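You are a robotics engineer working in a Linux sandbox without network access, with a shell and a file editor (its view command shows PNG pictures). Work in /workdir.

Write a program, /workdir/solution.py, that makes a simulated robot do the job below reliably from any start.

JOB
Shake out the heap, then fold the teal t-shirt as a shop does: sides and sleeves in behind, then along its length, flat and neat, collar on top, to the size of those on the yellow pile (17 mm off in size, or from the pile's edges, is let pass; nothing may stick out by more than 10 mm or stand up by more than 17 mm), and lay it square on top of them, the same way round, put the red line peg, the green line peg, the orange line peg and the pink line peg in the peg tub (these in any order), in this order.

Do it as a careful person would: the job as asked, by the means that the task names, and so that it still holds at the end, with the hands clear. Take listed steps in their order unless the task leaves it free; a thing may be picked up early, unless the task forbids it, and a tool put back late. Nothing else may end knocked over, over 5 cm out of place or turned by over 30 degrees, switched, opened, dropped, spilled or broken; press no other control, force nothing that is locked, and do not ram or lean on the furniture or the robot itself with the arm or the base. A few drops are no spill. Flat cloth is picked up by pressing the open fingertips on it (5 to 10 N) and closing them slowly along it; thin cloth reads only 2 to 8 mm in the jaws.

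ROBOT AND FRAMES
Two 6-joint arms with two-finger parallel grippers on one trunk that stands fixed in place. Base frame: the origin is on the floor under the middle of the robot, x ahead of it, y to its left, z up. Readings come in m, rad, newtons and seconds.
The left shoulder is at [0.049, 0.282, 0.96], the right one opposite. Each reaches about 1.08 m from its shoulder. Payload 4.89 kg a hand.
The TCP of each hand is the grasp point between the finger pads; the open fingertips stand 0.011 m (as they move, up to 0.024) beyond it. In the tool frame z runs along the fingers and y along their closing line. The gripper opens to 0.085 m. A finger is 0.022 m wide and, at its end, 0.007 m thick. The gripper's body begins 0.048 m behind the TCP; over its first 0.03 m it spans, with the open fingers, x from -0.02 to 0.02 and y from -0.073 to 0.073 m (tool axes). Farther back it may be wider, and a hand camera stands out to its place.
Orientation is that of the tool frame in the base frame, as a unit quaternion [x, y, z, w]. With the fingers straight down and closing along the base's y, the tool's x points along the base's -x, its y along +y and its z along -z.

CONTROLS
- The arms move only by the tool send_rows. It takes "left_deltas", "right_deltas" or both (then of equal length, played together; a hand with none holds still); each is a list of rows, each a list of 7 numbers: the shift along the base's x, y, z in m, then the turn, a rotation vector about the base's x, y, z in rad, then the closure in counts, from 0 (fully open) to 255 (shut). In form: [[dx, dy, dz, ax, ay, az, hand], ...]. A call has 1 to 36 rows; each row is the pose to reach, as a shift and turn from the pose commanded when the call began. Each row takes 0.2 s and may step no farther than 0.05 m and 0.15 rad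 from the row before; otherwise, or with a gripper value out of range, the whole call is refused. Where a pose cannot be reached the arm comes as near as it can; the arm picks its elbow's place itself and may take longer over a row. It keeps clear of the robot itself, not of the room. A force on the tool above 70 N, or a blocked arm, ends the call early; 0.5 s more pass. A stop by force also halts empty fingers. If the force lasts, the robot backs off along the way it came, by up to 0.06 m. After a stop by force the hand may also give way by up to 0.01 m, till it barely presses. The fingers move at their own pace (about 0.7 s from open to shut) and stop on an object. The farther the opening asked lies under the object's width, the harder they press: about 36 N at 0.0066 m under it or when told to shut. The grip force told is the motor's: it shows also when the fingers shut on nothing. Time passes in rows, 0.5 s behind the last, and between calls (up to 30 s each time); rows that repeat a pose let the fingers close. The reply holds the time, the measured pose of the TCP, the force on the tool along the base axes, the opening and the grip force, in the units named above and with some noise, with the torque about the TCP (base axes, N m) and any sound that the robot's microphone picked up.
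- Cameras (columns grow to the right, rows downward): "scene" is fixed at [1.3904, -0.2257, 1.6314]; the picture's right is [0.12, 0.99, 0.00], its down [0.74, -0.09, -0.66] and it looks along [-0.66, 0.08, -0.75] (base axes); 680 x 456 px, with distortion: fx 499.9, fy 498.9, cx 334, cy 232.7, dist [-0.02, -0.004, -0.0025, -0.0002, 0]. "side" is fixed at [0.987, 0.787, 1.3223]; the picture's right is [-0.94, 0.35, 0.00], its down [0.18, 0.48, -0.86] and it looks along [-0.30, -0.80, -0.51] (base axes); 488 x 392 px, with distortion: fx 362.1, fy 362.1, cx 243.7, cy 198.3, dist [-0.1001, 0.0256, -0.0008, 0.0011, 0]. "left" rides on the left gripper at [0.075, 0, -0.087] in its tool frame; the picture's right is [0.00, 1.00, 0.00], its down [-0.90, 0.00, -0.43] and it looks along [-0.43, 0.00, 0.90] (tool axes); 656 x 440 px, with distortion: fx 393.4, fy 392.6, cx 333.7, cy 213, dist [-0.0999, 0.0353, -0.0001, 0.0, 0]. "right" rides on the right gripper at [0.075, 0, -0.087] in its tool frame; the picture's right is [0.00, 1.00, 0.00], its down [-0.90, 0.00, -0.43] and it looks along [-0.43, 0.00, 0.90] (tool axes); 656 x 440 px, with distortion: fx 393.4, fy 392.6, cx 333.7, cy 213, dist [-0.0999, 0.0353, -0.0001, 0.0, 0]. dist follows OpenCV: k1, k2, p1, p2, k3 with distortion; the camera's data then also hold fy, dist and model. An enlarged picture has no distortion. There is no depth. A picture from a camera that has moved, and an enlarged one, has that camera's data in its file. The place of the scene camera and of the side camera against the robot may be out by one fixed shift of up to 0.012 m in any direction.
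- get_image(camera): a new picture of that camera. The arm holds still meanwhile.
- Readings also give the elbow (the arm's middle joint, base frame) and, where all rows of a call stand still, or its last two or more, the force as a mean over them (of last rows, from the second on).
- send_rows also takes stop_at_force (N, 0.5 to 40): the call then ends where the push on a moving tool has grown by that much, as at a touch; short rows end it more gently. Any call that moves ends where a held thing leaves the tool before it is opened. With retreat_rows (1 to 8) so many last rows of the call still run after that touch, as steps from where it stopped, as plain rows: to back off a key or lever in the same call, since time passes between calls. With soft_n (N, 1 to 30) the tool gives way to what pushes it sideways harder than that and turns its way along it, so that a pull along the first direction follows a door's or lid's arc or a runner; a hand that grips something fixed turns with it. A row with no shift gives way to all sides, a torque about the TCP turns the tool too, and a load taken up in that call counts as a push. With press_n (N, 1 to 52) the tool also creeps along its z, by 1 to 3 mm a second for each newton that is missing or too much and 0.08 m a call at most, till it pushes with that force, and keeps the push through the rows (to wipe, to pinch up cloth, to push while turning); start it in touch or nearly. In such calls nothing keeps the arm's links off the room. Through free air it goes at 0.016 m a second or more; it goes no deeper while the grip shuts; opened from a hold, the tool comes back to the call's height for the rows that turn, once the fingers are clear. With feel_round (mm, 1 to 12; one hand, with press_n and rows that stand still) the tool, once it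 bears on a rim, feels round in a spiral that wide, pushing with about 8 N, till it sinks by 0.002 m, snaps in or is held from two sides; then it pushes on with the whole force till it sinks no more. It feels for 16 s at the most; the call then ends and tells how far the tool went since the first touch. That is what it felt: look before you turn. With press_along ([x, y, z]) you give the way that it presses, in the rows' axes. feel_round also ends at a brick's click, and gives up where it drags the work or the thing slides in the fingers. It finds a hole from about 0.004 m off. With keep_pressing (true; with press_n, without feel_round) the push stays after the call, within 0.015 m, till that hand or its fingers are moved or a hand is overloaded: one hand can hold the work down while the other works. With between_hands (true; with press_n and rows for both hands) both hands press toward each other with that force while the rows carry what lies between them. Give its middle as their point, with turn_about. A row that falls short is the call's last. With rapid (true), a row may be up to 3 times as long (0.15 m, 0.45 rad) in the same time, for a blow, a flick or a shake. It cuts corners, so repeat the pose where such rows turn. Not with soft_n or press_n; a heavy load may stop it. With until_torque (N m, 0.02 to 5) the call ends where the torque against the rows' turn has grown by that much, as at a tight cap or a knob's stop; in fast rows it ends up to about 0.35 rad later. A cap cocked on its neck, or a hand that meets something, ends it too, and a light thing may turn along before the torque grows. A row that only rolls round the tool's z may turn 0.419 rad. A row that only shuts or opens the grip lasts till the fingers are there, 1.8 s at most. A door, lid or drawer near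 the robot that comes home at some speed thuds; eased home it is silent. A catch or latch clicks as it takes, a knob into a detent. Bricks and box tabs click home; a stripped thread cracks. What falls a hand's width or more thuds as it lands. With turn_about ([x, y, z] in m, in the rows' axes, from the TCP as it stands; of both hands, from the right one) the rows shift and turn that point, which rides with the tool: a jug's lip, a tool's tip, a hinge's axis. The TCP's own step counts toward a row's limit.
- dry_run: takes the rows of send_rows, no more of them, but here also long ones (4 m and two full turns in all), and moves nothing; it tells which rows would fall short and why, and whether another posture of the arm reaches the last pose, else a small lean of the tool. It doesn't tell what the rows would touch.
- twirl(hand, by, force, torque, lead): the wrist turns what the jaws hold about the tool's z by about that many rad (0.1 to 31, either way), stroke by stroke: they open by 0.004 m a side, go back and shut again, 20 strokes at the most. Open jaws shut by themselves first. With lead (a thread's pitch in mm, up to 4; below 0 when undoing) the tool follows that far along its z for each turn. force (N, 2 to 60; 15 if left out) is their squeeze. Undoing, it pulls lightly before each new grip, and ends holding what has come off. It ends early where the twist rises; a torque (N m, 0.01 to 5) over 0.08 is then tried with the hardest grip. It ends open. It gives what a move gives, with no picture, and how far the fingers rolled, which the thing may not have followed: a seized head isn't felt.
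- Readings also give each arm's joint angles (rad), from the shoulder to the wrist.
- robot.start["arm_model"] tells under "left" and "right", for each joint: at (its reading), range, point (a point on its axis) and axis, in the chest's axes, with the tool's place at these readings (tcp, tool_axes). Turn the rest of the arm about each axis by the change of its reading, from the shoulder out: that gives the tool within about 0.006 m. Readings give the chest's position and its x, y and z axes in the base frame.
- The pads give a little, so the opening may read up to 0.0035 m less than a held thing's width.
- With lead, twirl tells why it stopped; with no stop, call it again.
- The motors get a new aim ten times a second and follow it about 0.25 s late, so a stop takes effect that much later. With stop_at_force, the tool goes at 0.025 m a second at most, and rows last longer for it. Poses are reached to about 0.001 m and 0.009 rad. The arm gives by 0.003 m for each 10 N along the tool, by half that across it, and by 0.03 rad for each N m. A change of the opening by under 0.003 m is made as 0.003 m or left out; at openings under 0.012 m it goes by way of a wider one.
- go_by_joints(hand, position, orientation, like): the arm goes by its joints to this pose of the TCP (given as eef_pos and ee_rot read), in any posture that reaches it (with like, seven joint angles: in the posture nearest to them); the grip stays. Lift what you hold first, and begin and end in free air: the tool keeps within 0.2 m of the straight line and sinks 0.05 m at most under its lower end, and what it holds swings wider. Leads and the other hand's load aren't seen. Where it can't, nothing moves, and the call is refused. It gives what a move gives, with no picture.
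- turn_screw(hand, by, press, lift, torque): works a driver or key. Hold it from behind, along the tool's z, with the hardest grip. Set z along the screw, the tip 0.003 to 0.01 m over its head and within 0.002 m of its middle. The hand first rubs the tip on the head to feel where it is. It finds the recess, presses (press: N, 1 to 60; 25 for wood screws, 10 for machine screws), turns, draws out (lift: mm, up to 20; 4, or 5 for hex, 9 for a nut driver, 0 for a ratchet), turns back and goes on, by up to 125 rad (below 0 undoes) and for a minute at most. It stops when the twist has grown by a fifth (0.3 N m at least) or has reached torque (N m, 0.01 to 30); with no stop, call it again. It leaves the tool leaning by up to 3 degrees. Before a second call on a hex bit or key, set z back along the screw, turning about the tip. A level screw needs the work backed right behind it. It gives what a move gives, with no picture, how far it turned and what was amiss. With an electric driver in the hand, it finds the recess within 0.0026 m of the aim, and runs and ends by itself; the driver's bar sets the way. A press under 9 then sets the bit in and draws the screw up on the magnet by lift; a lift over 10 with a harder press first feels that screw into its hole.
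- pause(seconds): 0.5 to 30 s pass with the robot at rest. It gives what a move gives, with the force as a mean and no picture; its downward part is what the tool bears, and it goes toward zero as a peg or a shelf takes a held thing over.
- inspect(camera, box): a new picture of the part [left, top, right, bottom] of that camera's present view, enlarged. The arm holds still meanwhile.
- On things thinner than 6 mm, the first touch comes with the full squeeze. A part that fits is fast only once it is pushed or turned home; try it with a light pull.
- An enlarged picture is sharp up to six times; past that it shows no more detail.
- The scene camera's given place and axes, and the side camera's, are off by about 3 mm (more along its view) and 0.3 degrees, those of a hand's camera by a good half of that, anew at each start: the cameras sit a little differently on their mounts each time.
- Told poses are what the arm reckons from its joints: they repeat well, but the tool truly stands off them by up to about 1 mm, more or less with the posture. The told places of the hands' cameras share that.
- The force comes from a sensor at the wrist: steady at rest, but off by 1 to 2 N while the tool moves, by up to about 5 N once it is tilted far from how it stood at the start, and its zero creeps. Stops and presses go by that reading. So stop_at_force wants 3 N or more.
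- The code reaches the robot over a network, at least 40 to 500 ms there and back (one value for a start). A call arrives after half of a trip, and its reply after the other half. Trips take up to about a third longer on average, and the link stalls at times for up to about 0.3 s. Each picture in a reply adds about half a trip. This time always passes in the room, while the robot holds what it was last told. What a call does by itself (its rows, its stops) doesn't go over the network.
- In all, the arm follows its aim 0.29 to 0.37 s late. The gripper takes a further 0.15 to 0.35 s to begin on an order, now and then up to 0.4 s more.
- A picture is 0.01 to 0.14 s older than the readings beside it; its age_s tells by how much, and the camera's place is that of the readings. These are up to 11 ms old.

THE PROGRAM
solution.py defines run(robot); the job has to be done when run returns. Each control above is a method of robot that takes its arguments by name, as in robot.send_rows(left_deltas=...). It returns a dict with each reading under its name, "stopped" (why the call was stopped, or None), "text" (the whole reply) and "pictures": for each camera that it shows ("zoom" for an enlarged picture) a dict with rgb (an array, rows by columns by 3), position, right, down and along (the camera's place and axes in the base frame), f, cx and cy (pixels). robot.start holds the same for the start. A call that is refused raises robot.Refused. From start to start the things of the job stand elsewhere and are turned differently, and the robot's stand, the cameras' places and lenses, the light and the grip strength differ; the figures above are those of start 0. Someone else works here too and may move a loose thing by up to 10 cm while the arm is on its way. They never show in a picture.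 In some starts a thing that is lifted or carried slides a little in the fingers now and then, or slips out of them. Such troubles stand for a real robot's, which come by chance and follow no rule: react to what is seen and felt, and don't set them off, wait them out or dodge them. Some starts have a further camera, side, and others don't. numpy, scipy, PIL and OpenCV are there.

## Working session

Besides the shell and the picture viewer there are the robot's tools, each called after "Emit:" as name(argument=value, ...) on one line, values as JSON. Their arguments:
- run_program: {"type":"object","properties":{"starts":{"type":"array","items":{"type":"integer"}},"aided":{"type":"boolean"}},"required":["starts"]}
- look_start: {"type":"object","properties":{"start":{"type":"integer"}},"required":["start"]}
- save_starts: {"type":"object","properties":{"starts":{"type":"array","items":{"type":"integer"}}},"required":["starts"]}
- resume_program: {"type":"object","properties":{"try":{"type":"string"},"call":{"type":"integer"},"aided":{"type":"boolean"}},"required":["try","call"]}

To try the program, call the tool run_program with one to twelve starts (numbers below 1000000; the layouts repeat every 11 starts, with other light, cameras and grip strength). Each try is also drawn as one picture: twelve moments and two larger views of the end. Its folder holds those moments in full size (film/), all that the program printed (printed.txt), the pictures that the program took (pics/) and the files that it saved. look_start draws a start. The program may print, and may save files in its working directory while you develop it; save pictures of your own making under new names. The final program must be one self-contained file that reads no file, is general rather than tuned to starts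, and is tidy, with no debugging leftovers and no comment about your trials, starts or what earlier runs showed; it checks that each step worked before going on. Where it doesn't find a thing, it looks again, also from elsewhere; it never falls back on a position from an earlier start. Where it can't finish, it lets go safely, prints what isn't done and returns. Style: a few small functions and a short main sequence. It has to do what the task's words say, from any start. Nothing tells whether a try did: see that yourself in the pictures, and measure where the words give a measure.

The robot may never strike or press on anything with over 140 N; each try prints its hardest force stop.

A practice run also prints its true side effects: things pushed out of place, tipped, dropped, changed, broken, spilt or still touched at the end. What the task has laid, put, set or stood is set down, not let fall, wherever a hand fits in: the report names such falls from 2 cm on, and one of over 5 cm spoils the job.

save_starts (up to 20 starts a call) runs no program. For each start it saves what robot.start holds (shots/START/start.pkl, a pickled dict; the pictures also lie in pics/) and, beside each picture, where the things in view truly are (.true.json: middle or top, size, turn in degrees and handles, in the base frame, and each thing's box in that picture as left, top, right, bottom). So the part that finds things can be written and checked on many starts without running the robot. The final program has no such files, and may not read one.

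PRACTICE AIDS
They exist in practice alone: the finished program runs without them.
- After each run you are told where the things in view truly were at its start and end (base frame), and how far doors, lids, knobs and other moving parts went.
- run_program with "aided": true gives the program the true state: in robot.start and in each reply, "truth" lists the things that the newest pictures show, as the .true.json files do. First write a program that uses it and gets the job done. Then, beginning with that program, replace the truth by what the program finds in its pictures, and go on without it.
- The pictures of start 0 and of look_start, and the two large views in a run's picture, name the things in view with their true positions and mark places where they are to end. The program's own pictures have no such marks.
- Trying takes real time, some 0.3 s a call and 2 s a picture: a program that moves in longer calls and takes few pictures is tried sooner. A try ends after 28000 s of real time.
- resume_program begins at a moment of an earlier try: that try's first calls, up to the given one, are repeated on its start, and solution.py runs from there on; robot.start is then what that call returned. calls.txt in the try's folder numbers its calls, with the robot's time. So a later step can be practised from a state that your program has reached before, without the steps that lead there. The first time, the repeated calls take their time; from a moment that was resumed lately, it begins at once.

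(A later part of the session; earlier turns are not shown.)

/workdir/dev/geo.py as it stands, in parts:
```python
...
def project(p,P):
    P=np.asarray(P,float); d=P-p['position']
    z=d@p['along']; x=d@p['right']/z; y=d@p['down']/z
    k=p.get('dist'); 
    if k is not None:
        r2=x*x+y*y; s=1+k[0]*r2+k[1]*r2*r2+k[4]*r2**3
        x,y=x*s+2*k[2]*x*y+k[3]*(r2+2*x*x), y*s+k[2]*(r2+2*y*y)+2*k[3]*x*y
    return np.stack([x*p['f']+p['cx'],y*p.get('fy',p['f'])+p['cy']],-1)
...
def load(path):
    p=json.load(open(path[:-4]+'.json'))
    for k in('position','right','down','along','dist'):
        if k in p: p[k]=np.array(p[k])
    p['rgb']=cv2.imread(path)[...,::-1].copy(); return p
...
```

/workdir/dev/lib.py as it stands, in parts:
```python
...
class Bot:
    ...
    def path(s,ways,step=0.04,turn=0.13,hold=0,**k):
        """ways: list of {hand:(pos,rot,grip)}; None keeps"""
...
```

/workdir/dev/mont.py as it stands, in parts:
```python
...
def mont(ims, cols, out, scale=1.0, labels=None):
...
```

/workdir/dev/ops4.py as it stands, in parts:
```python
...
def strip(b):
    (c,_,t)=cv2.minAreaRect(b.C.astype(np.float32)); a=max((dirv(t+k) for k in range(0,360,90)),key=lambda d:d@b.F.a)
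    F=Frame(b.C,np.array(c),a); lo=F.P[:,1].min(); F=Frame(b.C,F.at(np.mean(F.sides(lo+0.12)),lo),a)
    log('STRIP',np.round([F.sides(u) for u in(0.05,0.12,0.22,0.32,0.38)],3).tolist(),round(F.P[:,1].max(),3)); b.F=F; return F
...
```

```bash
cd /workdir; cat dev/geo.py dev/mont.py dev/tops.py dev/ends.py dev/fake.py dev/sum.sh; head -20 dev/lib.py; cat /tmp/t/f2.py; ls runs; ls runs/011* | head -30
```

```text
import numpy as np, cv2
def project(p,P):
    P=np.asarray(P,float); d=P-p['position']
    z=d@p['along']; x=d@p['right']/z; y=d@p['down']/z
    k=p.get('dist'); 
    if k is not None:
        r2=x*x+y*y; s=1+k[0]*r2+k[1]*r2*r2+k[4]*r2**3
        x,y=x*s+2*k[2]*x*y+k[3]*(r2+2*x*x), y*s+k[2]*(r2+2*y*y)+2*k[3]*x*y
    return np.stack([x*p['f']+p['cx'],y*p.get('fy',p['f'])+p['cy']],-1)
def ortho(p,z=0.74,x0=0.4,x1=1.5,y0=-0.8,y1=0.9,res=0.002):
    xs=np.arange(x1,x0,-res); ys=np.arange(y1,y0,-res)
    X,Y=np.meshgrid(xs,ys,indexing='ij')
    uv=project(p,np.stack([X,Y,np.full_like(X,z)],-1)).astype(np.float32)
    return cv2.remap(p['rgb'][...,::-1].copy(),uv[...,0],uv[...,1],cv2.INTER_CUBIC)
def grid(im,x0=0.4,x1=1.5,y0=-0.8,y1=0.9,res=0.002,step=0.1):
    for x in np.arange(np.ceil(x0/step)*step,x1,step):
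        r=int((x1-x)/res); cv2.line(im,(0,r),(im.shape[1],r),(255,255,255),1); cv2.putText(im,f'{x:.2f}',(2,r-2),0,0.4,(0,0,255),1)
    for y in np.arange(np.ceil(y0/step)*step,y1,step):
        c=int((y1-y)/res); cv2.line(im,(c,0),(c,im.shape[0]),(255,255,255),1); cv2.putText(im,f'{y:.2f}',(c+2,12),0,0.4,(0,0,255),1)
    return im
import json
def load(path):
    p=json.load(open(path[:-4]+'.json'))
    for k in('position','right','down','along','dist'):
        if k in p: p[k]=np.array(p[k])
    p['rgb']=cv2.imread(path)[...,::-1].copy(); return p
def top(path,z=0.745,box=(0.5,1.1,-0.3,0.4),res=0.001,g=True,step=0.05):
    p=load(path) if isinstance(path,str) else path
    im=ortho(p,z,*box,res)
    if g:
        im=cv2.addWeighted(im,0.75,grid(im.copy(),*box,res,step),0.25,0)
        x0,x1,y0,y1=box
        for x in np.arange(np.ceil(x0/step)*step,x1,step): cv2.putText(im,f'{x:.2f}',(2,int((x1-x)/res)-2),0,0.4,(0,0,255),1)
        for y in np.arange(np.ceil(y0/step)*step,y1,step): cv2.putText(im,f'{y:.2f}',(int((y1-y)/res)+2,12),0,0.4,(0,0,255),1)
    return im
import sys, numpy as np, cv2
def mont(ims, cols, out, scale=1.0, labels=None):
    ims=[cv2.imread(i) if isinstance(i,str) else i for i in ims]
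    h=max(i.shape[0] for i in ims); w=max(i.shape[1] for i in ims)
    rows=(len(ims)+cols-1)//cols
    M=np.zeros((rows*h,cols*w,3),np.uint8)
    for k,i in enumerate(ims):
        if i.ndim==2: i=cv2.cvtColor(i,cv2.COLOR_GRAY2BGR)
        i=i.copy()
        if labels: cv2.putText(i,str(labels[k]),(5,int(18/scale)),0,0.55/scale,(255,255,255),max(1,int(1.5/scale)))
        M[(k//cols)*h:(k//cols)*h+i.shape[0],(k%cols)*w:(k%cols)*w+i.shape[1]]=i
    if scale!=1: M=cv2.resize(M,None,fx=scale,fy=scale,interpolation=cv2.INTER_AREA)
    cv2.imwrite(out,M)
if __name__=='__main__':
    import os
    mont(sys.argv[4:],int(sys.argv[2]),sys.argv[1],float(sys.argv[3]),[os.path.basename(a)[:-4] for a in sys.argv[4:]])
import sys,glob,os; sys.path.insert(0,'/workdir/dev')
from geo import *; from mont import *
# usage: tops.py res first last runs... : fused top views first..last (python slice) of each run, one row a run
res=float(sys.argv[1]); sl=slice(*[None if a=='-' else int(a) for a in sys.argv[2:4]]); rows=[]
YC=float(os.environ.get('YC',0))
def both(f):
    box=(0.52,1.06,YC-0.28,YC+0.28); im=top(f,res=res,box=box,step=0.1,g=False)
    n=int(f.split('/')[-1][:3]); g=f[:-12]+f'{n+1:03d}_right.png'
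    if os.path.exists(g):
        r=top(g,res=res,box=box,step=0.1,g=False); k=im.shape[1]//2; im[:,k:]=r[:,k:]
    for x in np.arange(0.6,1.05,0.1):
        for y in np.arange(-0.2,0.21,0.1): cv2.circle(im,(int((YC+0.28-y-YC)/res),int((1.06-x)/res)),1,(255,255,255),-1)
    return im
for d in sys.argv[4:]:
    fs=[f for f in sorted(glob.glob(f'/workdir/runs/{d}/pics/*left.png')) if '/000_' not in f][sl]
    rows.append([(both(f),d.split('start')[-1]+' '+f.split('/')[-1][:3]) for f in fs])
n=max(map(len,rows)); A=[x for r in rows for x in r+[(np.zeros((5,5,3),np.uint8),'')]*(n-len(r))]
cols=n*int(os.environ.get('K',1))
mont([a[0] for a in A],cols,'/workdir/v/a.png',1,[a[1] for a in A])
import sys,glob,ast; sys.path.insert(0,'/workdir/dev')
from geo import *; from mont import *
import see
A=[]; G=np.array([0.706,-0.416]); t=np.radians(8); u=np.array([np.cos(t),np.sin(t)]); v=np.array([-u[1],u[0]])
for d in sys.argv[1:]:
    D=f'/workdir/runs/{d}/'; r=sorted(glob.glob(D+'pics/*right.png'))[-1]; l=sorted(glob.glob(D+'pics/*left.png'))[-1]; n=d.split('start')[-1]
    res=0.001; im=top(r,0.797,(G[0]-0.15,G[0]+0.15,G[1]-0.14,G[1]+0.14),res,False)
    px=lambda P:np.round([[(G[1]+0.14-p[1])/res,(G[0]+0.15-p[0])/res] for p in P]).astype(np.int32)
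    cv2.polylines(im,[px([G+u*a*0.1145+v*b*0.0945 for a,b in((1,1),(1,-1),(-1,-1),(-1,1))])],True,(255,255,255),1)
    p=load(l); c=project(p,[*(G+v*0.03),0.8]); side=cv2.getRectSubPix(p['rgb'][...,::-1].copy(),(420,130),(float(c[0]),float(c[1])))[::-1,::-1]
    A.append((np.vstack([im[:300,:280],cv2.resize(side,(280,87),interpolation=cv2.INTER_AREA)]),n))
    C=see.outline(see.teal(see.flat_view(load(r),0.797)))-G; a,b=C@u,C@v
    S=ast.literal_eval([x for x in open(D+'log.txt') if x.startswith('pic')][-1].split(' ',2)[2])
    print(n,'size %.0f x %.0f'%(np.ptp(b)*1e3,np.ptp(a)*1e3),'edges far %+.0f near %+.0f left %+.0f right %+.0f'%(a.max()*1e3-114.5,-a.min()*1e3-114.5,b.max()*1e3-94.5,-b.min()*1e3-94.5),'top',round((S['top_z']-0.782)*1e3))
mont([a[0] for a in A],6,'/workdir/v/a.png',1,[a[1] for a in A])
"""kinematic stand-in for the robot, to catch slips in the code before a real try"""
import numpy as np
from scipy.spatial.transform import Rotation as Rot
class Fake:
    class Refused(Exception): pass
    def __init__(s,truths):
        s.S={'t':0.0,'stopped':None,'left_eef_pos':[0.5,0.25,1.05],'right_eef_pos':[0.52,-0.2,1.03]}
        for h in('left','right'): s.S.update({h+'_ee_rot':[0,1,0,0],h+'_width':0.085,h+'_contact_force':[0,0,0]})
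        s.T=truths; s.start={**s.S,'truth':[s.T.pop(0)]}; s.cur=s.start['truth']
    def send_rows(s,**k):
        lim=3 if k.get('rapid') else 1
        for h in('left','right'):
            r=k.get(h+'_deltas')
            if r is None: continue
            r=np.array(r); assert 1<=len(r)<=36; p=np.vstack([np.zeros(6),r[:,:6]]); R=Rot.from_rotvec(p[:,3:])
            assert np.linalg.norm(np.diff(p[:,:3],axis=0),axis=1).max()<=0.05*lim,'step'
            assert (R[1:]*R[:-1].inv()).magnitude().max()<=0.15*lim,'turn'
            assert r[:,6].min()>=0 and r[:,6].max()<=255
            s.S[h+'_eef_pos']=list(s.S[h+'_eef_pos']+r[-1,:3]); s.S[h+'_ee_rot']=list((R[-1]*Rot.from_quat(s.S[h+'_ee_rot'])).as_quat()); s.S[h+'_width']=max(0.004,0.085*(1-r[-1,6]/255)); n=len(r)
        s.S['t']+=0.2*n+0.7; return dict(s.S)
    def get_image(s,camera):
        if camera!='right' and s.T: s.cur=[s.T.pop(0)]
        return {**s.S,'truth':s.cur,'pictures':{camera:None}}
#!/bin/bash
for d in "$@"; do echo $d $(grep -E '^pic left' $d/log.txt | sed -E "s/.*'top_z': ([0-9.]+).*'lies_open': ([0-9.]+).*/\1\/\2/" | tr '\n' ' '); grep -A1 '^PINCH' $d/log.txt | grep -v '^--' | sed -E 's/PINCH /m/; s/.*dt=([0-9.]+).*w=0\.0([0-9]+).*w=0\.0([0-9]+).*/\1s \2,\3 |/' | tr '\n' ' '; echo; grep -E 'SHORT|UNREACH|CLOSE|stop=[^N]' $d/log.txt | sed -E 's/ real.*stop=/ /' | cut -c1-90; done
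import time, os, pickle, numpy as np, cv2
from scipy.spatial.transform import Rotation as Rot, Slerp
DOWN=Rot.from_quat([0,1,0,0])
def ori(yaw=0,tilt=0,toward=0):
    """fingers down, turned by yaw (deg) about z, then leaned so the fingers point 'toward' (deg) by tilt"""
    a=np.radians(toward)
    return Rot.from_rotvec(np.radians(tilt)*np.array([np.sin(a),-np.cos(a),0]))*Rot.from_euler('z',yaw,degrees=True)*DOWN
_f=None
def log(*a):
    global _f
    if _f is None: _f=open('log.txt','a')
    print(*a,file=_f,flush=True)
SIDE={'left':1,'right':-1}
def stretch(h,p,R):
    '''shoulder to wrist distance for this pose'''
    z=R.as_matrix()[:,2]; W=np.array(p,float)-0.2417*z-[0.06,0.42*SIDE[h],0.96]
    r=np.hypot(*W[:2]); a=np.arctan2(W[1],W[0])+SIDE[h]*np.arcsin(0.128/r)
    e=np.array([np.cos(a),np.sin(a),0]); n=np.array([-np.sin(a),np.cos(a),0])
    u=np.cross(z,n); u/=np.linalg.norm(u)
    J=W-0.0997*u
import sys,os,ast,re,time
sys.path[:0]=['/workdir/dev','/workdir']
from fake import *; import ops4,solution,lib,see
from b3 import *
def tr(d,cam,i): 
    L=[l for l in open(f'/workdir/runs/{d}/log.txt') if l.startswith('pic '+cam)]; return {'name':'teal',**ast.literal_eval(L[i][len(cam)+5:])}
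heap={'name':'teal','centre':[0.965,-0.367,0.77],'own_corners':[[0.995,-0.441,0.741],[0.964,-0.375,0.741],[1.043,-0.289,0.741],[0.91,-0.444,0.741]]}
see.fuse=lambda a,b:0; see.teal=lambda a:0
for v in map(int,sys.argv[1:]):
    def shape(d,x,lo,hi,a0=0,a1=1,mv=0):
        a=dirv(90+d); l=np.array([a[1],-a[0]]); o=np.array([x,0])-0.2*a; S=see.SHIRT
        return o+np.clip(S[:,:1],lo,hi)*l+(np.clip(S[:,1:],a0,a1)+mv)*a
    Q=[shape(0,.8,-1,1),shape(16,.78,-1,1),shape(16,.76,-.09,1),shape(16,.76,-.08,.08)]
    see.outline=lambda m:Q.pop(0)
    T0=[heap]+[tr('008_start182','scene',0),tr('008_start182','left',0)]
    solution.startno=lambda:11*(48+v); log('=====',v); f=Fake(T0); t=time.time()
    try: solution.run(f)
    except Exception as e:
        import traceback; traceback.print_exc()
    log('T',f.S['t'],time.time()-t)
002_start0
003_start0
003_start1
003_start2
003_start3
004_start18
004_start29
004_start40
004_start7
005_start17
005_start28
005_start39
005_start50
005_start6
005_start61
006_start17
006_start28
006_start39
006_start50
006_start6
006_start61
006_start72
006_start83
007_start105
007_start116
007_start127
007_start138
007_start149
007_start160
007_start171
007_start94
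008_start182
008_start193
008_start204
008_start215
008_start226
008_start237
008_start248
008_start259
009_start270
009_start281
009_start292
009_start303
009_start314
009_start325
009_start336
009_start347
009_start358
009_start369
009_start380
009_start391
010_start402
010_start413
010_start424
010_start435
010_start446
010_start457
010_start468
010_start479
010_start490
010_start501
010_start512
010_start523
011_start534
011_start545
011_start556
011_start567
011_start578
011_start589
011_start600
011_start611
011_start622
011_start633
011_start644
011_start655
runs/011_start534:
calls.txt
film
film.png
log.txt
pics
printed.txt
solution.py

runs/011_start545:
calls.txt
film
film.png
log.txt
pics
printed.txt
solution.py

runs/011_start556:
calls.txt
film
film.png
log.txt
pics
printed.txt
solution.py

runs/011_start567:
calls.txt
film
```

View /workdir/start0/pics/000_scene.png

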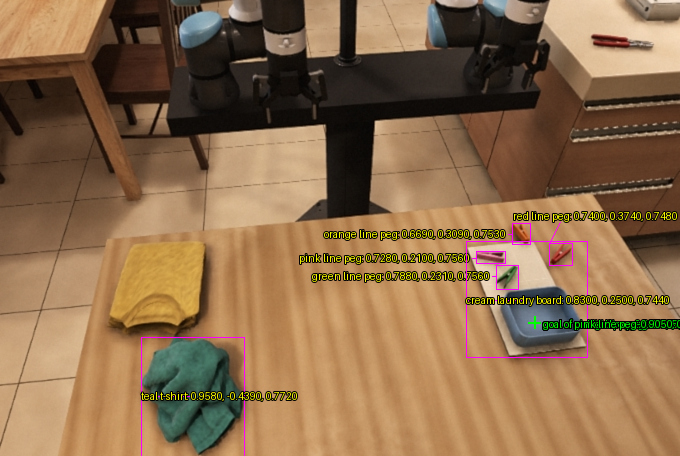

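```bash
cd /workdir; rm -f v/a.png; python3 dev/ends.py $(cd runs; ls -d 011*); cat runs/011_start622/printed.txt | head -30; cat runs/011_start622/log.txt | cut -c1-260
```

```text
534 size 231 x 228 edges far -2 near +1 left +18 right +25 top 47
545 size 237 x 235 edges far +14 near -7 left +24 right +24 top 54
556 size 209 x 223 edges far -8 near +2 left +5 right +15 top 42
567 size 205 x 248 edges far +16 near +3 left -0 right +17 top 48
578 size 230 x 228 edges far -4 near +3 left +19 right +22 top 38
589 size 238 x 226 edges far -8 near +4 left +19 right +30 top 43
600 size 230 x 236 edges far +3 near +5 left +14 right +27 top 51
611 size 207 x 226 edges far -4 near +2 left -9 right +26 top 41
622 size 205 x 232 edges far -0 near +4 left +3 right +13 top 42
633 size 213 x 247 edges far +11 near +7 left +13 right +11 top 54
644 size 197 x 223 edges far -12 near +6 left +9 right -0 top 47
655 size 235 x 232 edges far +9 near -6 left +25 right +21 top 56
PLAN 88 {'right': '-35/0/0'}
[t=3.5 dt=3.5 real=10.2] L [0.5  0.5  1.03] [-0.  0. -0.] w=0.0853 F=[0.7, -0.4, -0.1] R [ 0.913 -0.44   0.744] [-36.   0.   0.] w=0.0433 F=[-1.3, 0.1, 7.4] stop=None
PINCH 1
[t=5.6 dt=2.1 real=24.0] L [0.5  0.5  1.03] [ 0.  0. -0.] w=0.0853 F=[0.8, -0.2, -0.2] R [ 0.916 -0.44   0.745] [-36.   1.   0.] w=0.0067 F=[1.6, 1.9, 9.8] stop=None
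PLAN 606 {'right': '0/0/0 0/11/11 0/22/22 0/11/22 0/0/11 0/0/0'}
[t=13.5 dt=7.9 real=74.7] L [0.5  0.5  1.03] [ 0.  0. -0.] w=0.0853 F=[0.6, -0.2, -0.6] R [ 0.778 -0.251  0.825] [ 0. -0. -0.] w=0.0061 F=[0.0, 0.4, 0.2] stop=None
pic scene {'centre': [0.779, -0.083, 0.769], 'corners': [[0.702, 0.059, 0.745], [0.723, -0.263, 0.802], [0.824, -0.273, 0.806], [0.854, 0.092, 0.748]], 'top_z': 0.836, 'own_corners': [[0.793, -0.058, 0.742], [0.829, 0.102, 0.742], [0.774, 0.045, 0.741], [0.776
PLAN 15 {'left': '-15/0/0 -15/0/0 -15/0/0'}
[t=17.5 dt=4.0 real=37.9] L [0.827 0.094 0.742] [-15.  -0.   0.] w=0.0403 F=[-0.1, 0.0, 3.9] R [ 0.778 -0.251  0.825] [ 0. -0. -0.] w=0.0061 F=[-0.4, 0.5, -0.3] stop=None
PINCH 1
[t=19.2 dt=1.7 real=18.5] L [0.828 0.094 0.743] [-15.  -0.   0.] w=0.0044 F=[-2.4, -1.0, 8.3] R [ 0.778 -0.251  0.826] [ 0. -0. -0.] w=0.0061 F=[-0.1, 0.6, -0.4] stop=None
[t=22.6 dt=3.4 real=35.5] L [0.681 0.185 1.096] [ 0. -0. -0.] w=0.0040 F=[-0.8, -0.2, 0.0] R [ 0.681 -0.185  1.099] [ 0. -0. -0.] w=0.0061 F=[-0.6, 0.6, -0.6] stop=None
[t=24.4 dt=1.8 real=16.0] L [0.68  0.195 1.1  ] [ 0.  0. -0.] w=0.0040 F=[-0.7, -1.2, -0.8] R [ 0.678 -0.195  1.101] [0. 0. 0.] w=0.0061 F=[-0.1, 1.0, -0.6] stop=None
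[t=25.3 dt=0.9 real=11.5] L [0.68  0.205 1.1  ] [ 0.  0. -0.] w=0.0044 F=[0.6, -2.9, 0.2] R [ 0.68  -0.204  1.099] [-0. -0. -0.] w=0.0061 F=[-0.3, 2.4, -0.2] stop=None
PLAN 43 {'left': '0/0/0 0/0/0 0/0/0 0/0/0 0/0/0', 'right': '0/0/0 0/0/0 0/0/0 0/0/0 0/0/0'}
[t=29.2 dt=3.9 real=48.6] L [0.899 0.205 0.751] [-0. -0.  0.] w=0.0044 F=[-0.4, -2.0, 0.7] R [ 0.899 -0.204  0.752] [ 0.  0. -0.] w=0.0063 F=[-0.3, 2.6, 1.3] stop=None
[t=30.4 dt=1.2 real=12.5] L [0.9   0.206 0.754] [-0. -0.  0.] w=0.0265 F=[-0.4, 0.0, 0.3] R [ 0.901 -0.206  0.755] [ 0. -0.  0.] w=0.0265 F=[-0.7, 0.3, -0.5] stop=None
[t=32.1 dt=1.7 real=10.3] L [0.899 0.206 0.796] [-0. -0.  0.] w=0.0265 F=[-0.5, -0.7, -0.3] R [ 0.901 -0.205  0.795] [ 0. -0.  0.] w=0.0265 F=[-0.6, -0.2, -0.3] stop=None
PLAN 28 {'left': '0/0/0 0/0/0', 'right': '0/0/0 0/0/0'}
[t=36.1 dt=4.0 real=4.7] L [0.631 0.125 1.197] [ 0. -0. -0.] w=0.0853 F=[0.0, -0.3, 0.4] R [ 0.631 -0.125  1.196] [ 0. -0. -0.] w=0.0853 F=[-0.5, 0.0, -0.4] stop=None
pic left {'centre': [0.823, -0.043, 0.747], 'corners': [[0.915, 0.206, 0.742], [0.619, 0.081, 0.742], [0.726, -0.205, 0.749], [0.942, -0.215, 0.745]], 'top_z': 0.772, 'own_corners': [[0.802, 0.02, 0.742], [0.921, 0.199, 0.742], [0.619, 0.069, 0.751], [0.9, -0.
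pic right {'centre': [0.823, -0.043, 0.747], 'corners': [[0.915, 0.206, 0.742], [0.619, 0.081, 0.742], [0.726, -0.205, 0.749], [0.942, -0.215, 0.745]], 'top_z': 0.772, 'own_corners': [[0.802, 0.02, 0.742], [0.921, 0.199, 0.742], [0.619, 0.069, 0.751], [0.9, -0
PLAN 2035 {'right': '23/0/0 23/0/0 23/0/0 23/0/0 49/0/0 90/-22/0 90/-55/11 90/-55/0 90/-33/0 90/-33/0 90/-44/0 90/-44/0', 'left': '23/0/0 23/0/0 23/0/0 23/-11/0 49/-11/0 90/-22/0 90/-66/0 90/-55/0 90/-33/0 90/-33/0 90/-44/0 90/-44/0'}
[t=40.4 dt=4.3 real=10.5] L [0.915 0.183 0.742] [23.  0.  0.] w=0.0363 F=[-0.1, 0.0, 2.7] R [0.633 0.062 0.742] [23.  0.  0.] w=0.0363 F=[-0.7, -0.7, 2.5] stop=None
PINCH 1
[t=42.7 dt=2.3 real=25.3] L [0.916 0.183 0.743] [23. -0. -0.] w=0.0036 F=[-1.7, -1.6, 7.8] R [0.634 0.063 0.743] [23. -0.  0.] w=0.0067 F=[-1.0, 0.8, 8.1] stop=None
[t=48.2 dt=5.5 real=80.8] L [1.007 0.148 1.227] [ 90. -58.  -0.] w=0.0036 F=[2.3, -1.8, 1.7] R [ 1.008 -0.167  1.228] [ 90. -49.   9.] w=0.0032 F=[0.6, 1.2, -1.6] stop=None
[t=53.5 dt=5.3 real=71.8] L [0.595 0.146 0.754] [ 90. -44.   0.] w=0.0032 F=[1.8, -1.3, 1.1] R [ 0.595 -0.166  0.755] [ 90. -44.  -0.] w=0.0027 F=[0.6, 0.2, -0.5] stop=None
[t=56.1 dt=2.6 real=21.4] L [0.592 0.146 0.761] [ 90. -44.   0.] w=0.0265 F=[1.5, -1.1, 0.7] R [ 0.592 -0.166  0.762] [ 90. -44.  -0.] w=0.0260 F=[0.8, 0.6, -1.4] stop=None
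[t=57.8 dt=1.7 real=3.9] L [0.568 0.146 0.793] [ 90. -44.   0.] w=0.0265 F=[2.0, -1.4, 0.9] R [ 0.568 -0.166  0.795] [ 90. -44.  -0.] w=0.0260 F=[0.4, 0.8, -1.1] stop=None
PLAN 361 {'left': '89/0/0 89/0/0', 'right': '90/0/0 90/0/0'}
[t=63.5 dt=5.7 real=7.0] L [0.63  0.125 1.197] [0. 0. 0.] w=0.0848 F=[-0.2, 0.1, -0.1] R [ 0.631 -0.125  1.196] [-0.  0.  0.] w=0.0853 F=[-0.3, -0.2, -0.4] stop=None
pic left {'centre': [0.777, -0.013, 0.744], 'corners': [[0.865, 0.23, 0.745], [0.583, 0.161, 0.76], [0.589, -0.181, 0.762], [1.028, -0.042, 0.747]], 'top_z': 0.765, 'own_corners': [[0.854, 0.226, 0.745], [0.594, 0.16, 0.75], [0.59, -0.177, 0.752], [1.028, -0.0
pic right {'centre': [0.777, -0.013, 0.744], 'corners': [[0.865, 0.23, 0.745], [0.583, 0.161, 0.76], [0.589, -0.181, 0.762], [1.028, -0.042, 0.747]], 'top_z': 0.765, 'own_corners': [[0.854, 0.226, 0.745], [0.594, 0.16, 0.75], [0.59, -0.177, 0.752], [1.028, -0.
FIT 0.0039 [ 0.83236287 -0.20341057] [-0.28262086  0.9592317 ]
PLAN 1290 {'right': '-73/0/0 -73/0/0 -73/0/0 -73/0/0 -73/22/0 -75/44/0 -75/55/0 -75/44/0 -75/33/0 -75/33/0 -75/44/0 -75/44/0', 'left': '-73/0/0 -73/0/0 -73/0/0 -73/0/0 -73/0/0 -75/22/0 -75/22/0 -75/22/0 -75/22/0 -75/33/0 -75/44/0 -75/44/0'}
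[t=67.6 dt=4.1 real=7.7] L [0.647 0.161 0.741] [-74.   0.   0.] w=0.0359 F=[-0.4, 0.8, 1.6] R [ 0.751 -0.194  0.742] [-74.  -0.   0.] w=0.0363 F=[0.0, -0.1, 3.1] stop=None
PINCH 1
[t=69.9 dt=2.3 real=18.6] L [0.647 0.161 0.742] [-74.   0.   0.] w=0.0040 F=[-1.2, 1.3, 9.6] R [ 0.752 -0.194  0.743] [-74.   0.   0.] w=0.0032 F=[-1.1, 1.4, 8.5] stop=None
[t=76.0 dt=6.1 real=56.1] L [0.622 0.159 0.746] [-75.  44.  -0.] w=0.0040 F=[1.6, -1.3, 2.4] R [ 0.717 -0.2    0.747] [-75.  44.   0.] w=0.0032 F=[1.7, 0.9, 1.4] stop=None
[t=77.7 dt=1.7 real=14.1] L [0.618 0.158 0.749] [-75.  44.   0.] w=0.0244 F=[1.5, -2.0, 4.3] R [ 0.713 -0.2    0.748] [-75.  44.  -0.] w=0.0248 F=[1.9, 1.0, 1.3] stop=None
[t=78.8 dt=1.1 real=5.6] L [0.594 0.151 0.782] [-75.  44.   0.] w=0.0239 F=[1.8, -1.3, 1.8] R [ 0.689 -0.207  0.781] [-75.  44.  -0.] w=0.0239 F=[0.6, 0.5, -1.5] stop=None
PLAN 284 {'left': '-74/0/0 -74/0/0', 'right': '-74/0/0 -74/0/0'}
[t=83.0 dt=4.2 real=5.5] L [0.63  0.125 1.196] [ 0. -0. -0.] w=0.0853 F=[0.3, 0.3, 0.0] R [ 0.63  -0.125  1.197] [0. 0. 0.] w=0.0853 F=[-0.3, 0.1, -0.6] stop=None
pic left {'centre': [0.774, -0.013, 0.746], 'corners': [[0.821, 0.223, 0.752], [0.606, 0.169, 0.752], [0.716, -0.225, 0.746], [0.985, -0.064, 0.749]], 'top_z': 0.761, 'own_corners': [[0.812, 0.22, 0.746], [0.672, 0.194, 0.745], [0.847, -0.107, 0.749], [0.985, 
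pic right {'centre': [0.774, -0.013, 0.746], 'corners': [[0.821, 0.223, 0.752], [0.606, 0.169, 0.752], [0.716, -0.225, 0.746], [0.985, -0.064, 0.749]], 'top_z': 0.761, 'own_corners': [[0.812, 0.22, 0.746], [0.672, 0.194, 0.745], [0.847, -0.107, 0.749], [0.985,
FIT 0.0051 [ 0.79401416 -0.20997691] [-0.25592638  0.96669627]
PLAN 991 {'right': '-75/0/0 -75/0/0 -75/0/0 -75/0/0 -75/0/0 -75/0/0 -75/-11/0 -75/-11/0 -75/-11/0 -75/-11/0 -75/-11/0', 'left': '-75/0/0 -75/0/0 -75/0/0 -75/0/0 -75/0/0 -75/0/0 -75/-11/0 -75/-22/0 -75/-33/0 -75/-33/0 -75/-33/0'}
[t=87.2 dt=4.2 real=8.3] L [0.765 0.194 0.741] [-75.   0.   0.] w=0.0363 F=[-0.1, -0.8, 1.8] R [ 0.857 -0.154  0.742] [-75.   0.   0.] w=0.0363 F=[0.2, 0.5, 2.3] stop=None
PINCH 1
[t=89.5 dt=2.3 real=22.3] L [0.765 0.193 0.742] [-75.   0.   0.] w=0.0044 F=[0.1, 1.4, 6.0] R [ 0.858 -0.155  0.742] [-75.   0.   0.] w=0.0044 F=[-1.6, 1.5, 7.3] stop=None
[t=93.0 dt=3.5 real=35.0] L [0.76  0.193 0.745] [-75. -33.   0.] w=0.0040 F=[-1.9, 0.6, 7.8] R [ 0.852 -0.155  0.743] [-75. -11.  -0.] w=0.0044 F=[-1.8, -1.0, 6.4] stop=None
[t=94.6 dt=1.6 real=15.4] L [0.765 0.193 0.749] [-75. -33.   0.] w=0.0244 F=[-1.3, -0.1, 1.4] R [ 0.856 -0.154  0.745] [-75. -11.  -0.] w=0.0244 F=[-0.4, 0.2, -0.2] stop=None
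[t=95.7 dt=1.1 real=8.1] L [0.784 0.199 0.785] [-75. -33.   0.] w=0.0239 F=[-0.5, 0.5, -1.1] R [ 0.866 -0.152  0.788] [-75. -11.  -0.] w=0.0244 F=[-0.7, 0.2, -0.2] stop=None
PLAN 306 {'left': '-75/0/0 -75/0/0', 'right': '-75/0/0 -75/0/0'}
[t=99.9 dt=4.2 real=4.7] L [0.63  0.125 1.196] [ 0. -0. -0.] w=0.0853 F=[-0.9, -0.5, 0.2] R [ 0.629 -0.126  1.195] [ 0.  0. -0.] w=0.0848 F=[-0.9, 0.0, 0.1] stop=None
pic left {'centre': [0.751, -0.02, 0.75], 'corners': [[0.774, 0.21, 0.742], [0.613, 0.173, 0.754], [0.72, -0.224, 0.741], [0.861, -0.177, 0.757]], 'top_z': 0.773, 'own_corners': [[0.751, 0.207, 0.742], [0.676, 0.196, 0.745], [0.797, -0.129, 0.745], [0.831, -0.
pic right {'centre': [0.751, -0.02, 0.75], 'corners': [[0.774, 0.21, 0.742], [0.613, 0.173, 0.754], [0.72, -0.224, 0.741], [0.861, -0.177, 0.757]], 'top_z': 0.773, 'own_corners': [[0.751, 0.207, 0.742], [0.676, 0.196, 0.745], [0.797, -0.129, 0.745], [0.831, -0
STRIP [[-0.08, 0.078], [-0.078, 0.078], [-0.071, 0.073], [-0.072, 0.084], [-0.079, 0.091]] 0.431
PLAN 3447 {'left': '-165/0/0 -165/0/11 -165/0/11 -165/11/11 -165/22/11 -165/33/0 -144/22/11 -123/11/11 -102/11/11 -82/11/11 -82/22/22 -82/44/44 -82/44/44 -82/44/33 -82/44/22 -82/44/11 -82/44/11', 'right': '14/0/11 14/0/22 14/0/22 14/0/11 14/0/0 14/0/0 35/0/0 5
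[t=106.9 dt=7.0 real=17.1] L [0.796 0.02  0.744] [-166.   -0.   11.] w=0.0424 F=[-1.1, 0.5, 0.2] R [ 0.684 -0.008  0.746] [14.  0. 22.] w=0.0420 F=[0.1, 0.4, -0.7] stop=None
PINCH 1
[t=109.3 dt=2.4 real=32.3] L [0.796 0.019 0.744] [-166.    0.   11.] w=0.0061 F=[0.0, 0.9, 8.3] R [ 0.686 -0.008  0.746] [14.  0. 22.] w=0.0063 F=[-0.8, 1.6, 8.4] stop=None
[t=114.0 dt=4.7 real=139.8] L [ 0.711 -0.043  1.029] [-82.  11.  11.] w=0.0053 F=[0.6, -0.3, -0.7] R [ 0.727 -0.158  1.026] [98.  0. -0.] w=0.0044 F=[-0.2, 0.1, -0.4] stop=None
SHORT 0.006
pic scene {'centre': [0.719, -0.102, 0.928], 'corners': [[0.678, -0.018, 0.855], [0.676, -0.177, 0.844], [0.75, -0.188, 0.844], [0.782, -0.025, 0.854]], 'top_z': 1.047, 'own_corners': [[0.7, -0.045, 0.847], [0.708, -0.162, 0.827], [0.714, -0.1, 0.845], [0.698,
[t=116.8 dt=2.8 real=42.0] L [ 0.812 -0.342  1.04 ] [-82.  44.  43.] w=0.0048 F=[3.3, -1.2, -0.3] R [ 0.829 -0.457  1.033] [98. -0.  0.] w=0.0044 F=[-0.5, 0.2, -0.3] stop=None
pic scene {'centre': [0.82, -0.402, 0.94], 'corners': [[0.808, -0.318, 0.865], [0.778, -0.465, 0.849], [0.863, -0.493, 0.841], [0.895, -0.375, 0.882]], 'top_z': 1.055, 'own_corners': [[0.815, -0.345, 0.861], [0.811, -0.461, 0.834], [0.799, -0.389, 0.842], [0.7
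[t=120.6 dt=3.8 real=57.0] L [ 0.599 -0.373  0.802] [-82.  44.  11.] w=0.0048 F=[2.1, -1.2, 1.0] R [ 0.615 -0.487  0.8  ] [ 98. -44.   0.] w=0.0040 F=[1.0, 0.6, -1.2] stop=None
[t=122.2 dt=1.6 real=12.1] L [ 0.595 -0.373  0.806] [-82.  44.  11.] w=0.0256 F=[2.0, -1.4, 1.5] R [ 0.61  -0.488  0.804] [ 98. -44.   0.] w=0.0260 F=[0.5, 0.7, -1.3] stop=None
[t=123.2 dt=1.0 real=3.5] L [ 0.57  -0.371  0.839] [-82.  44.  11.] w=0.0256 F=[1.7, -0.5, 2.1] R [ 0.586 -0.491  0.837] [ 98. -44.   0.] w=0.0260 F=[0.1, 0.5, -1.2] stop=None
[t=124.3 dt=1.1 real=1.6] L [ 0.55  -0.37   0.889] [-82.  44.  11.] w=0.0256 F=[2.0, -1.5, 0.8] R [ 0.566 -0.491  0.887] [ 98. -44.   0.] w=0.0260 F=[0.5, 0.6, -1.3] stop=None
PLAN 224 {'left': '-82/0/0 -82/0/0', 'right': '98/0/0 0/0/0'}
[t=128.8 dt=4.5 real=3.4] L [0.606 0.033 0.987] [-82.  -0.   0.] w=0.0853 F=[-0.2, -0.3, -0.2] R [ 0.607 -0.416  1.087] [-0.  0. -0.] w=0.0853 F=[-1.0, -0.3, -0.1] stop=None
pic right {'centre': [0.704, -0.42, 0.798], 'corners': [[0.794, -0.328, 0.808], [0.591, -0.355, 0.798], [0.608, -0.503, 0.797], [0.802, -0.524, 0.769]], 'top_z': 0.824, 'own_corners': [[0.761, -0.357, 0.793], [0.781, -0.484, 0.783], [0.79, -0.406, 0.784], [0.7
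pic scene {'centre': [0.704, -0.42, 0.798], 'corners': [[0.794, -0.328, 0.808], [0.591, -0.355, 0.798], [0.608, -0.503, 0.797], [0.802, -0.524, 0.769]], 'top_z': 0.824, 'own_corners': [[0.761, -0.357, 0.793], [0.781, -0.484, 0.783], [0.79, -0.406, 0.784], [0.7
[t=132.3 dt=3.5 real=2.5] L [ 0.668 -0.149  0.861] [-82.  -0.  59.] w=0.0853 F=[1.9, -0.4, -0.9] R [ 0.555 -0.616  1.1  ] [ 0.  0. -0.] w=0.0853 F=[-0.3, -0.2, -0.3] stop=None
pic left {'centre': [0.704, -0.42, 0.798], 'corners': [[0.794, -0.328, 0.808], [0.591, -0.355, 0.798], [0.608, -0.503, 0.797], [0.802, -0.524, 0.769]], 'top_z': 0.824, 'own_corners': [[0.761, -0.357, 0.793], [0.781, -0.484, 0.783], [0.79, -0.406, 0.784], [0.74
```

View /workdir/v/a.png

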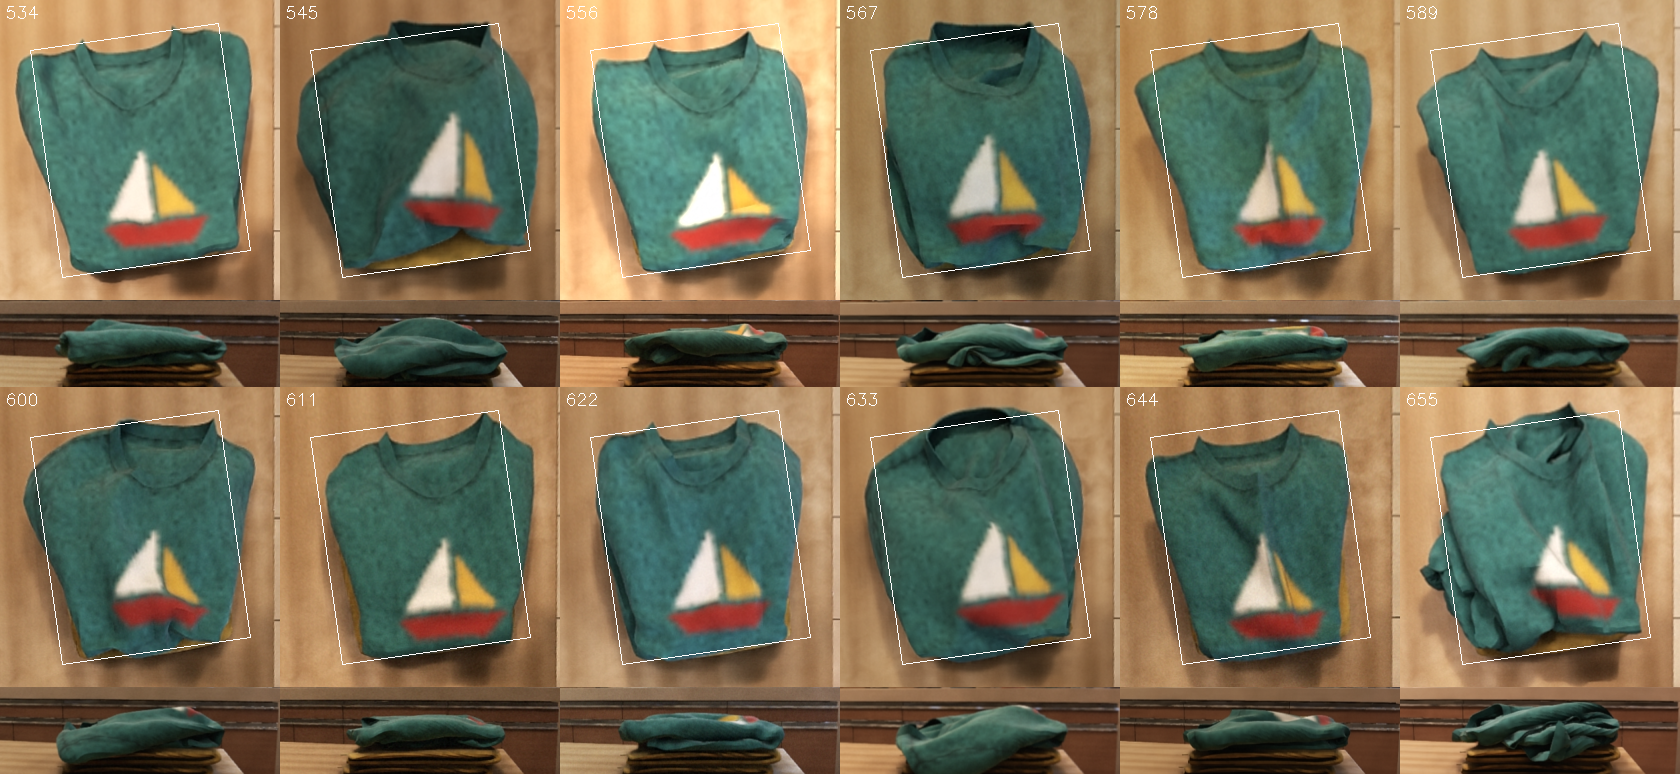

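View /workdir/runs/011_start622/film.png

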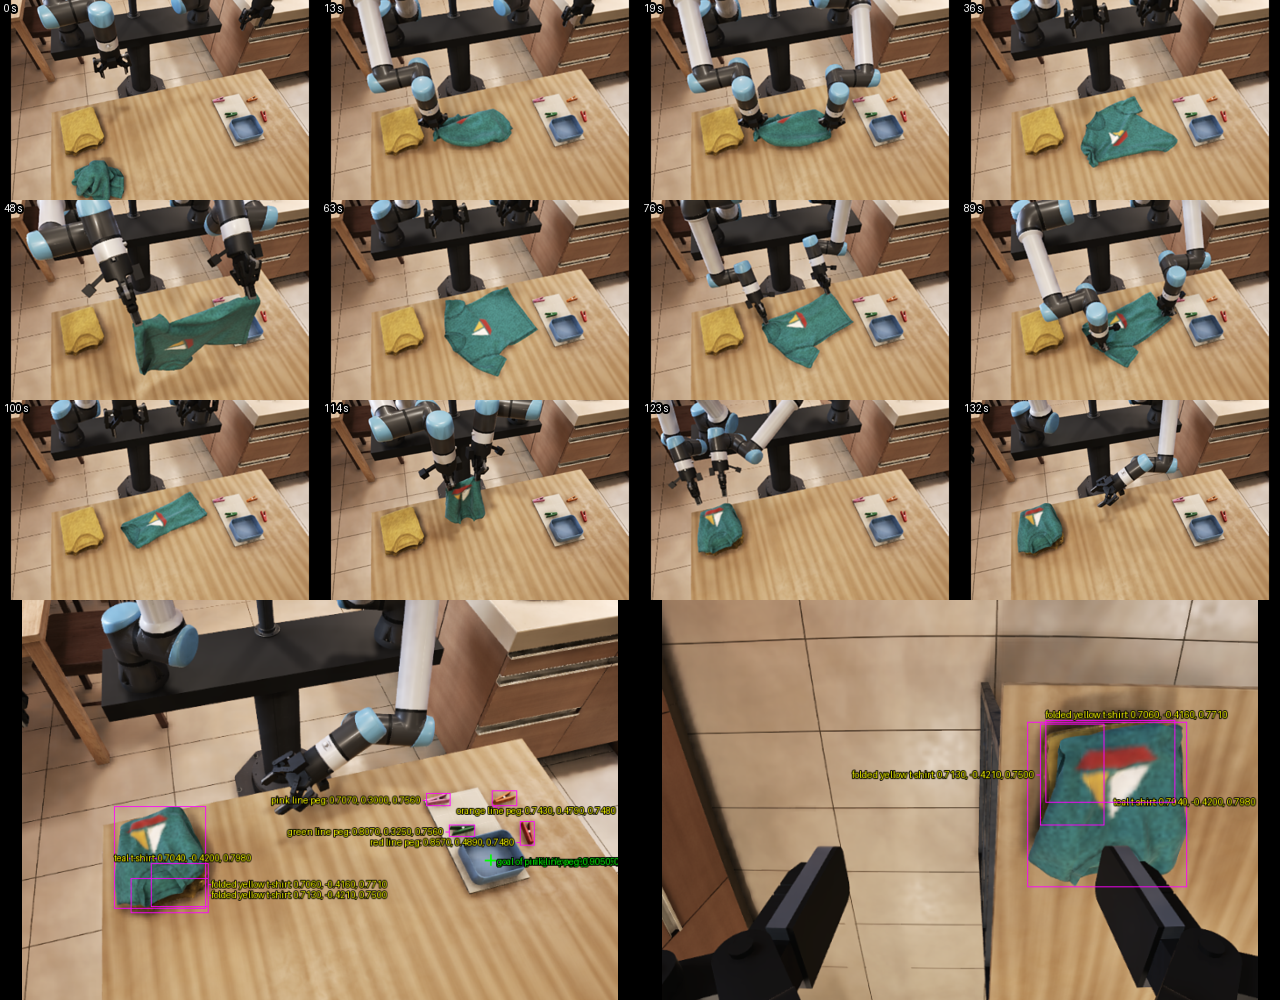

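```bash
cd /workdir; for d in runs/011*; do echo -n "${d##*start} "; grep STRIP $d/log.txt | python3 -c "
import sys,ast
l=sys.stdin.read()[6:].strip(); a,b=l.rsplit(' ',1); print([round((h-lo)*1e3) for lo,h in ast.literal_eval(a)],b,end=' ')"; awk '/STRIP/{f=1} f&&/^\[t=/{print}' $d/log.txt | sed -E 's/.*w=0\.0([0-9]+).*w=0\.0([0-9]+).*/\1,\2/' | sed -n '2,5p' | tr '\n' ' '; echo; done; ls runs/011_start622/pics | tr '\n' ' '
python3 - <<'E'
import sys,glob; sys.path.insert(0,'/workdir/dev')
from geo import *; from mont import *
A=[];L=[]
for n in (622,644,589,578,611,534):
    fs=sorted(glob.glob(f'/workdir/runs/011_start{n}/pics/*scene.png'))[-3:-1]
    for f,P in zip(fs,([0.72,-0.1,0.92],[0.82,-0.4,0.93])):
        p=load(f); c=project(p,P); A.append(cv2.resize(cv2.getRectSubPix(p['rgb'][...,::-1].copy(),(170,170),(float(c[0]),float(c[1]))),None,fx=1.6,fy=1.6,interpolation=cv2.INTER_CUBIC)); L.append(n)
mont(A,6,'/workdir/v/a.png',1,L)
E
```

```text
534 [178, 172, 153, 154, 148] 0.429 076,056 063,043 053,043 050,040 
545 [201, 194, 183, 169, 161] 0.432 039,036 036,031 036,031 036,031 
556 [182, 172, 143, 129, 125] 0.428 060,039 048,037 044,037 044,037 
567 [168, 164, 143, 140, 128] 0.436 044,048 041,033 041,033 041,033 
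578 [176, 164, 143, 144, 146] 0.427 056,064 048,044 044,044 044,044 
589 [166, 166, 153, 158, 157] 0.427 051,051 040,047 036,047 036,044 
600 [182, 162, 135, 126, 117] 0.434 041,043 036,043 036,043 036,036 
611 [166, 180, 140, 139, 132] 0.433 068,077 053,065 047,065 047,065 
622 [158, 156, 144, 156, 170] 0.431 061,063 053,044 048,044 048,040 
633 [198, 182, 137, 126, 116] 0.41 053,035 032,035 032,035 032,032 
644 [169, 160, 128, 131, 133] 0.419 076,068 064,064 064,064 064,064 
655 [174, 176, 161, 146, 134] 0.434 020,035 020,035 020,035 020,032 
000_left.json 000_left.png 000_right.json 000_right.png 000_scene.json 000_scene.png 000_side.json 000_side.png 006_scene.json 006_scene.png 020_left.json 020_left.png 021_right.json 021_right.png 033_left.json 033_left.png 034_right.json 034_right.png 044_left.json 044_left.png 045_right.json 045_right.png 055_left.json 055_left.png 056_right.json 056_right.png 062_scene.json 062_scene.png 064_scene.json 064_scene.png 071_right.json 071_right.png 072_scene.json 072_scene.png 074_left.json 074_left.png 
```

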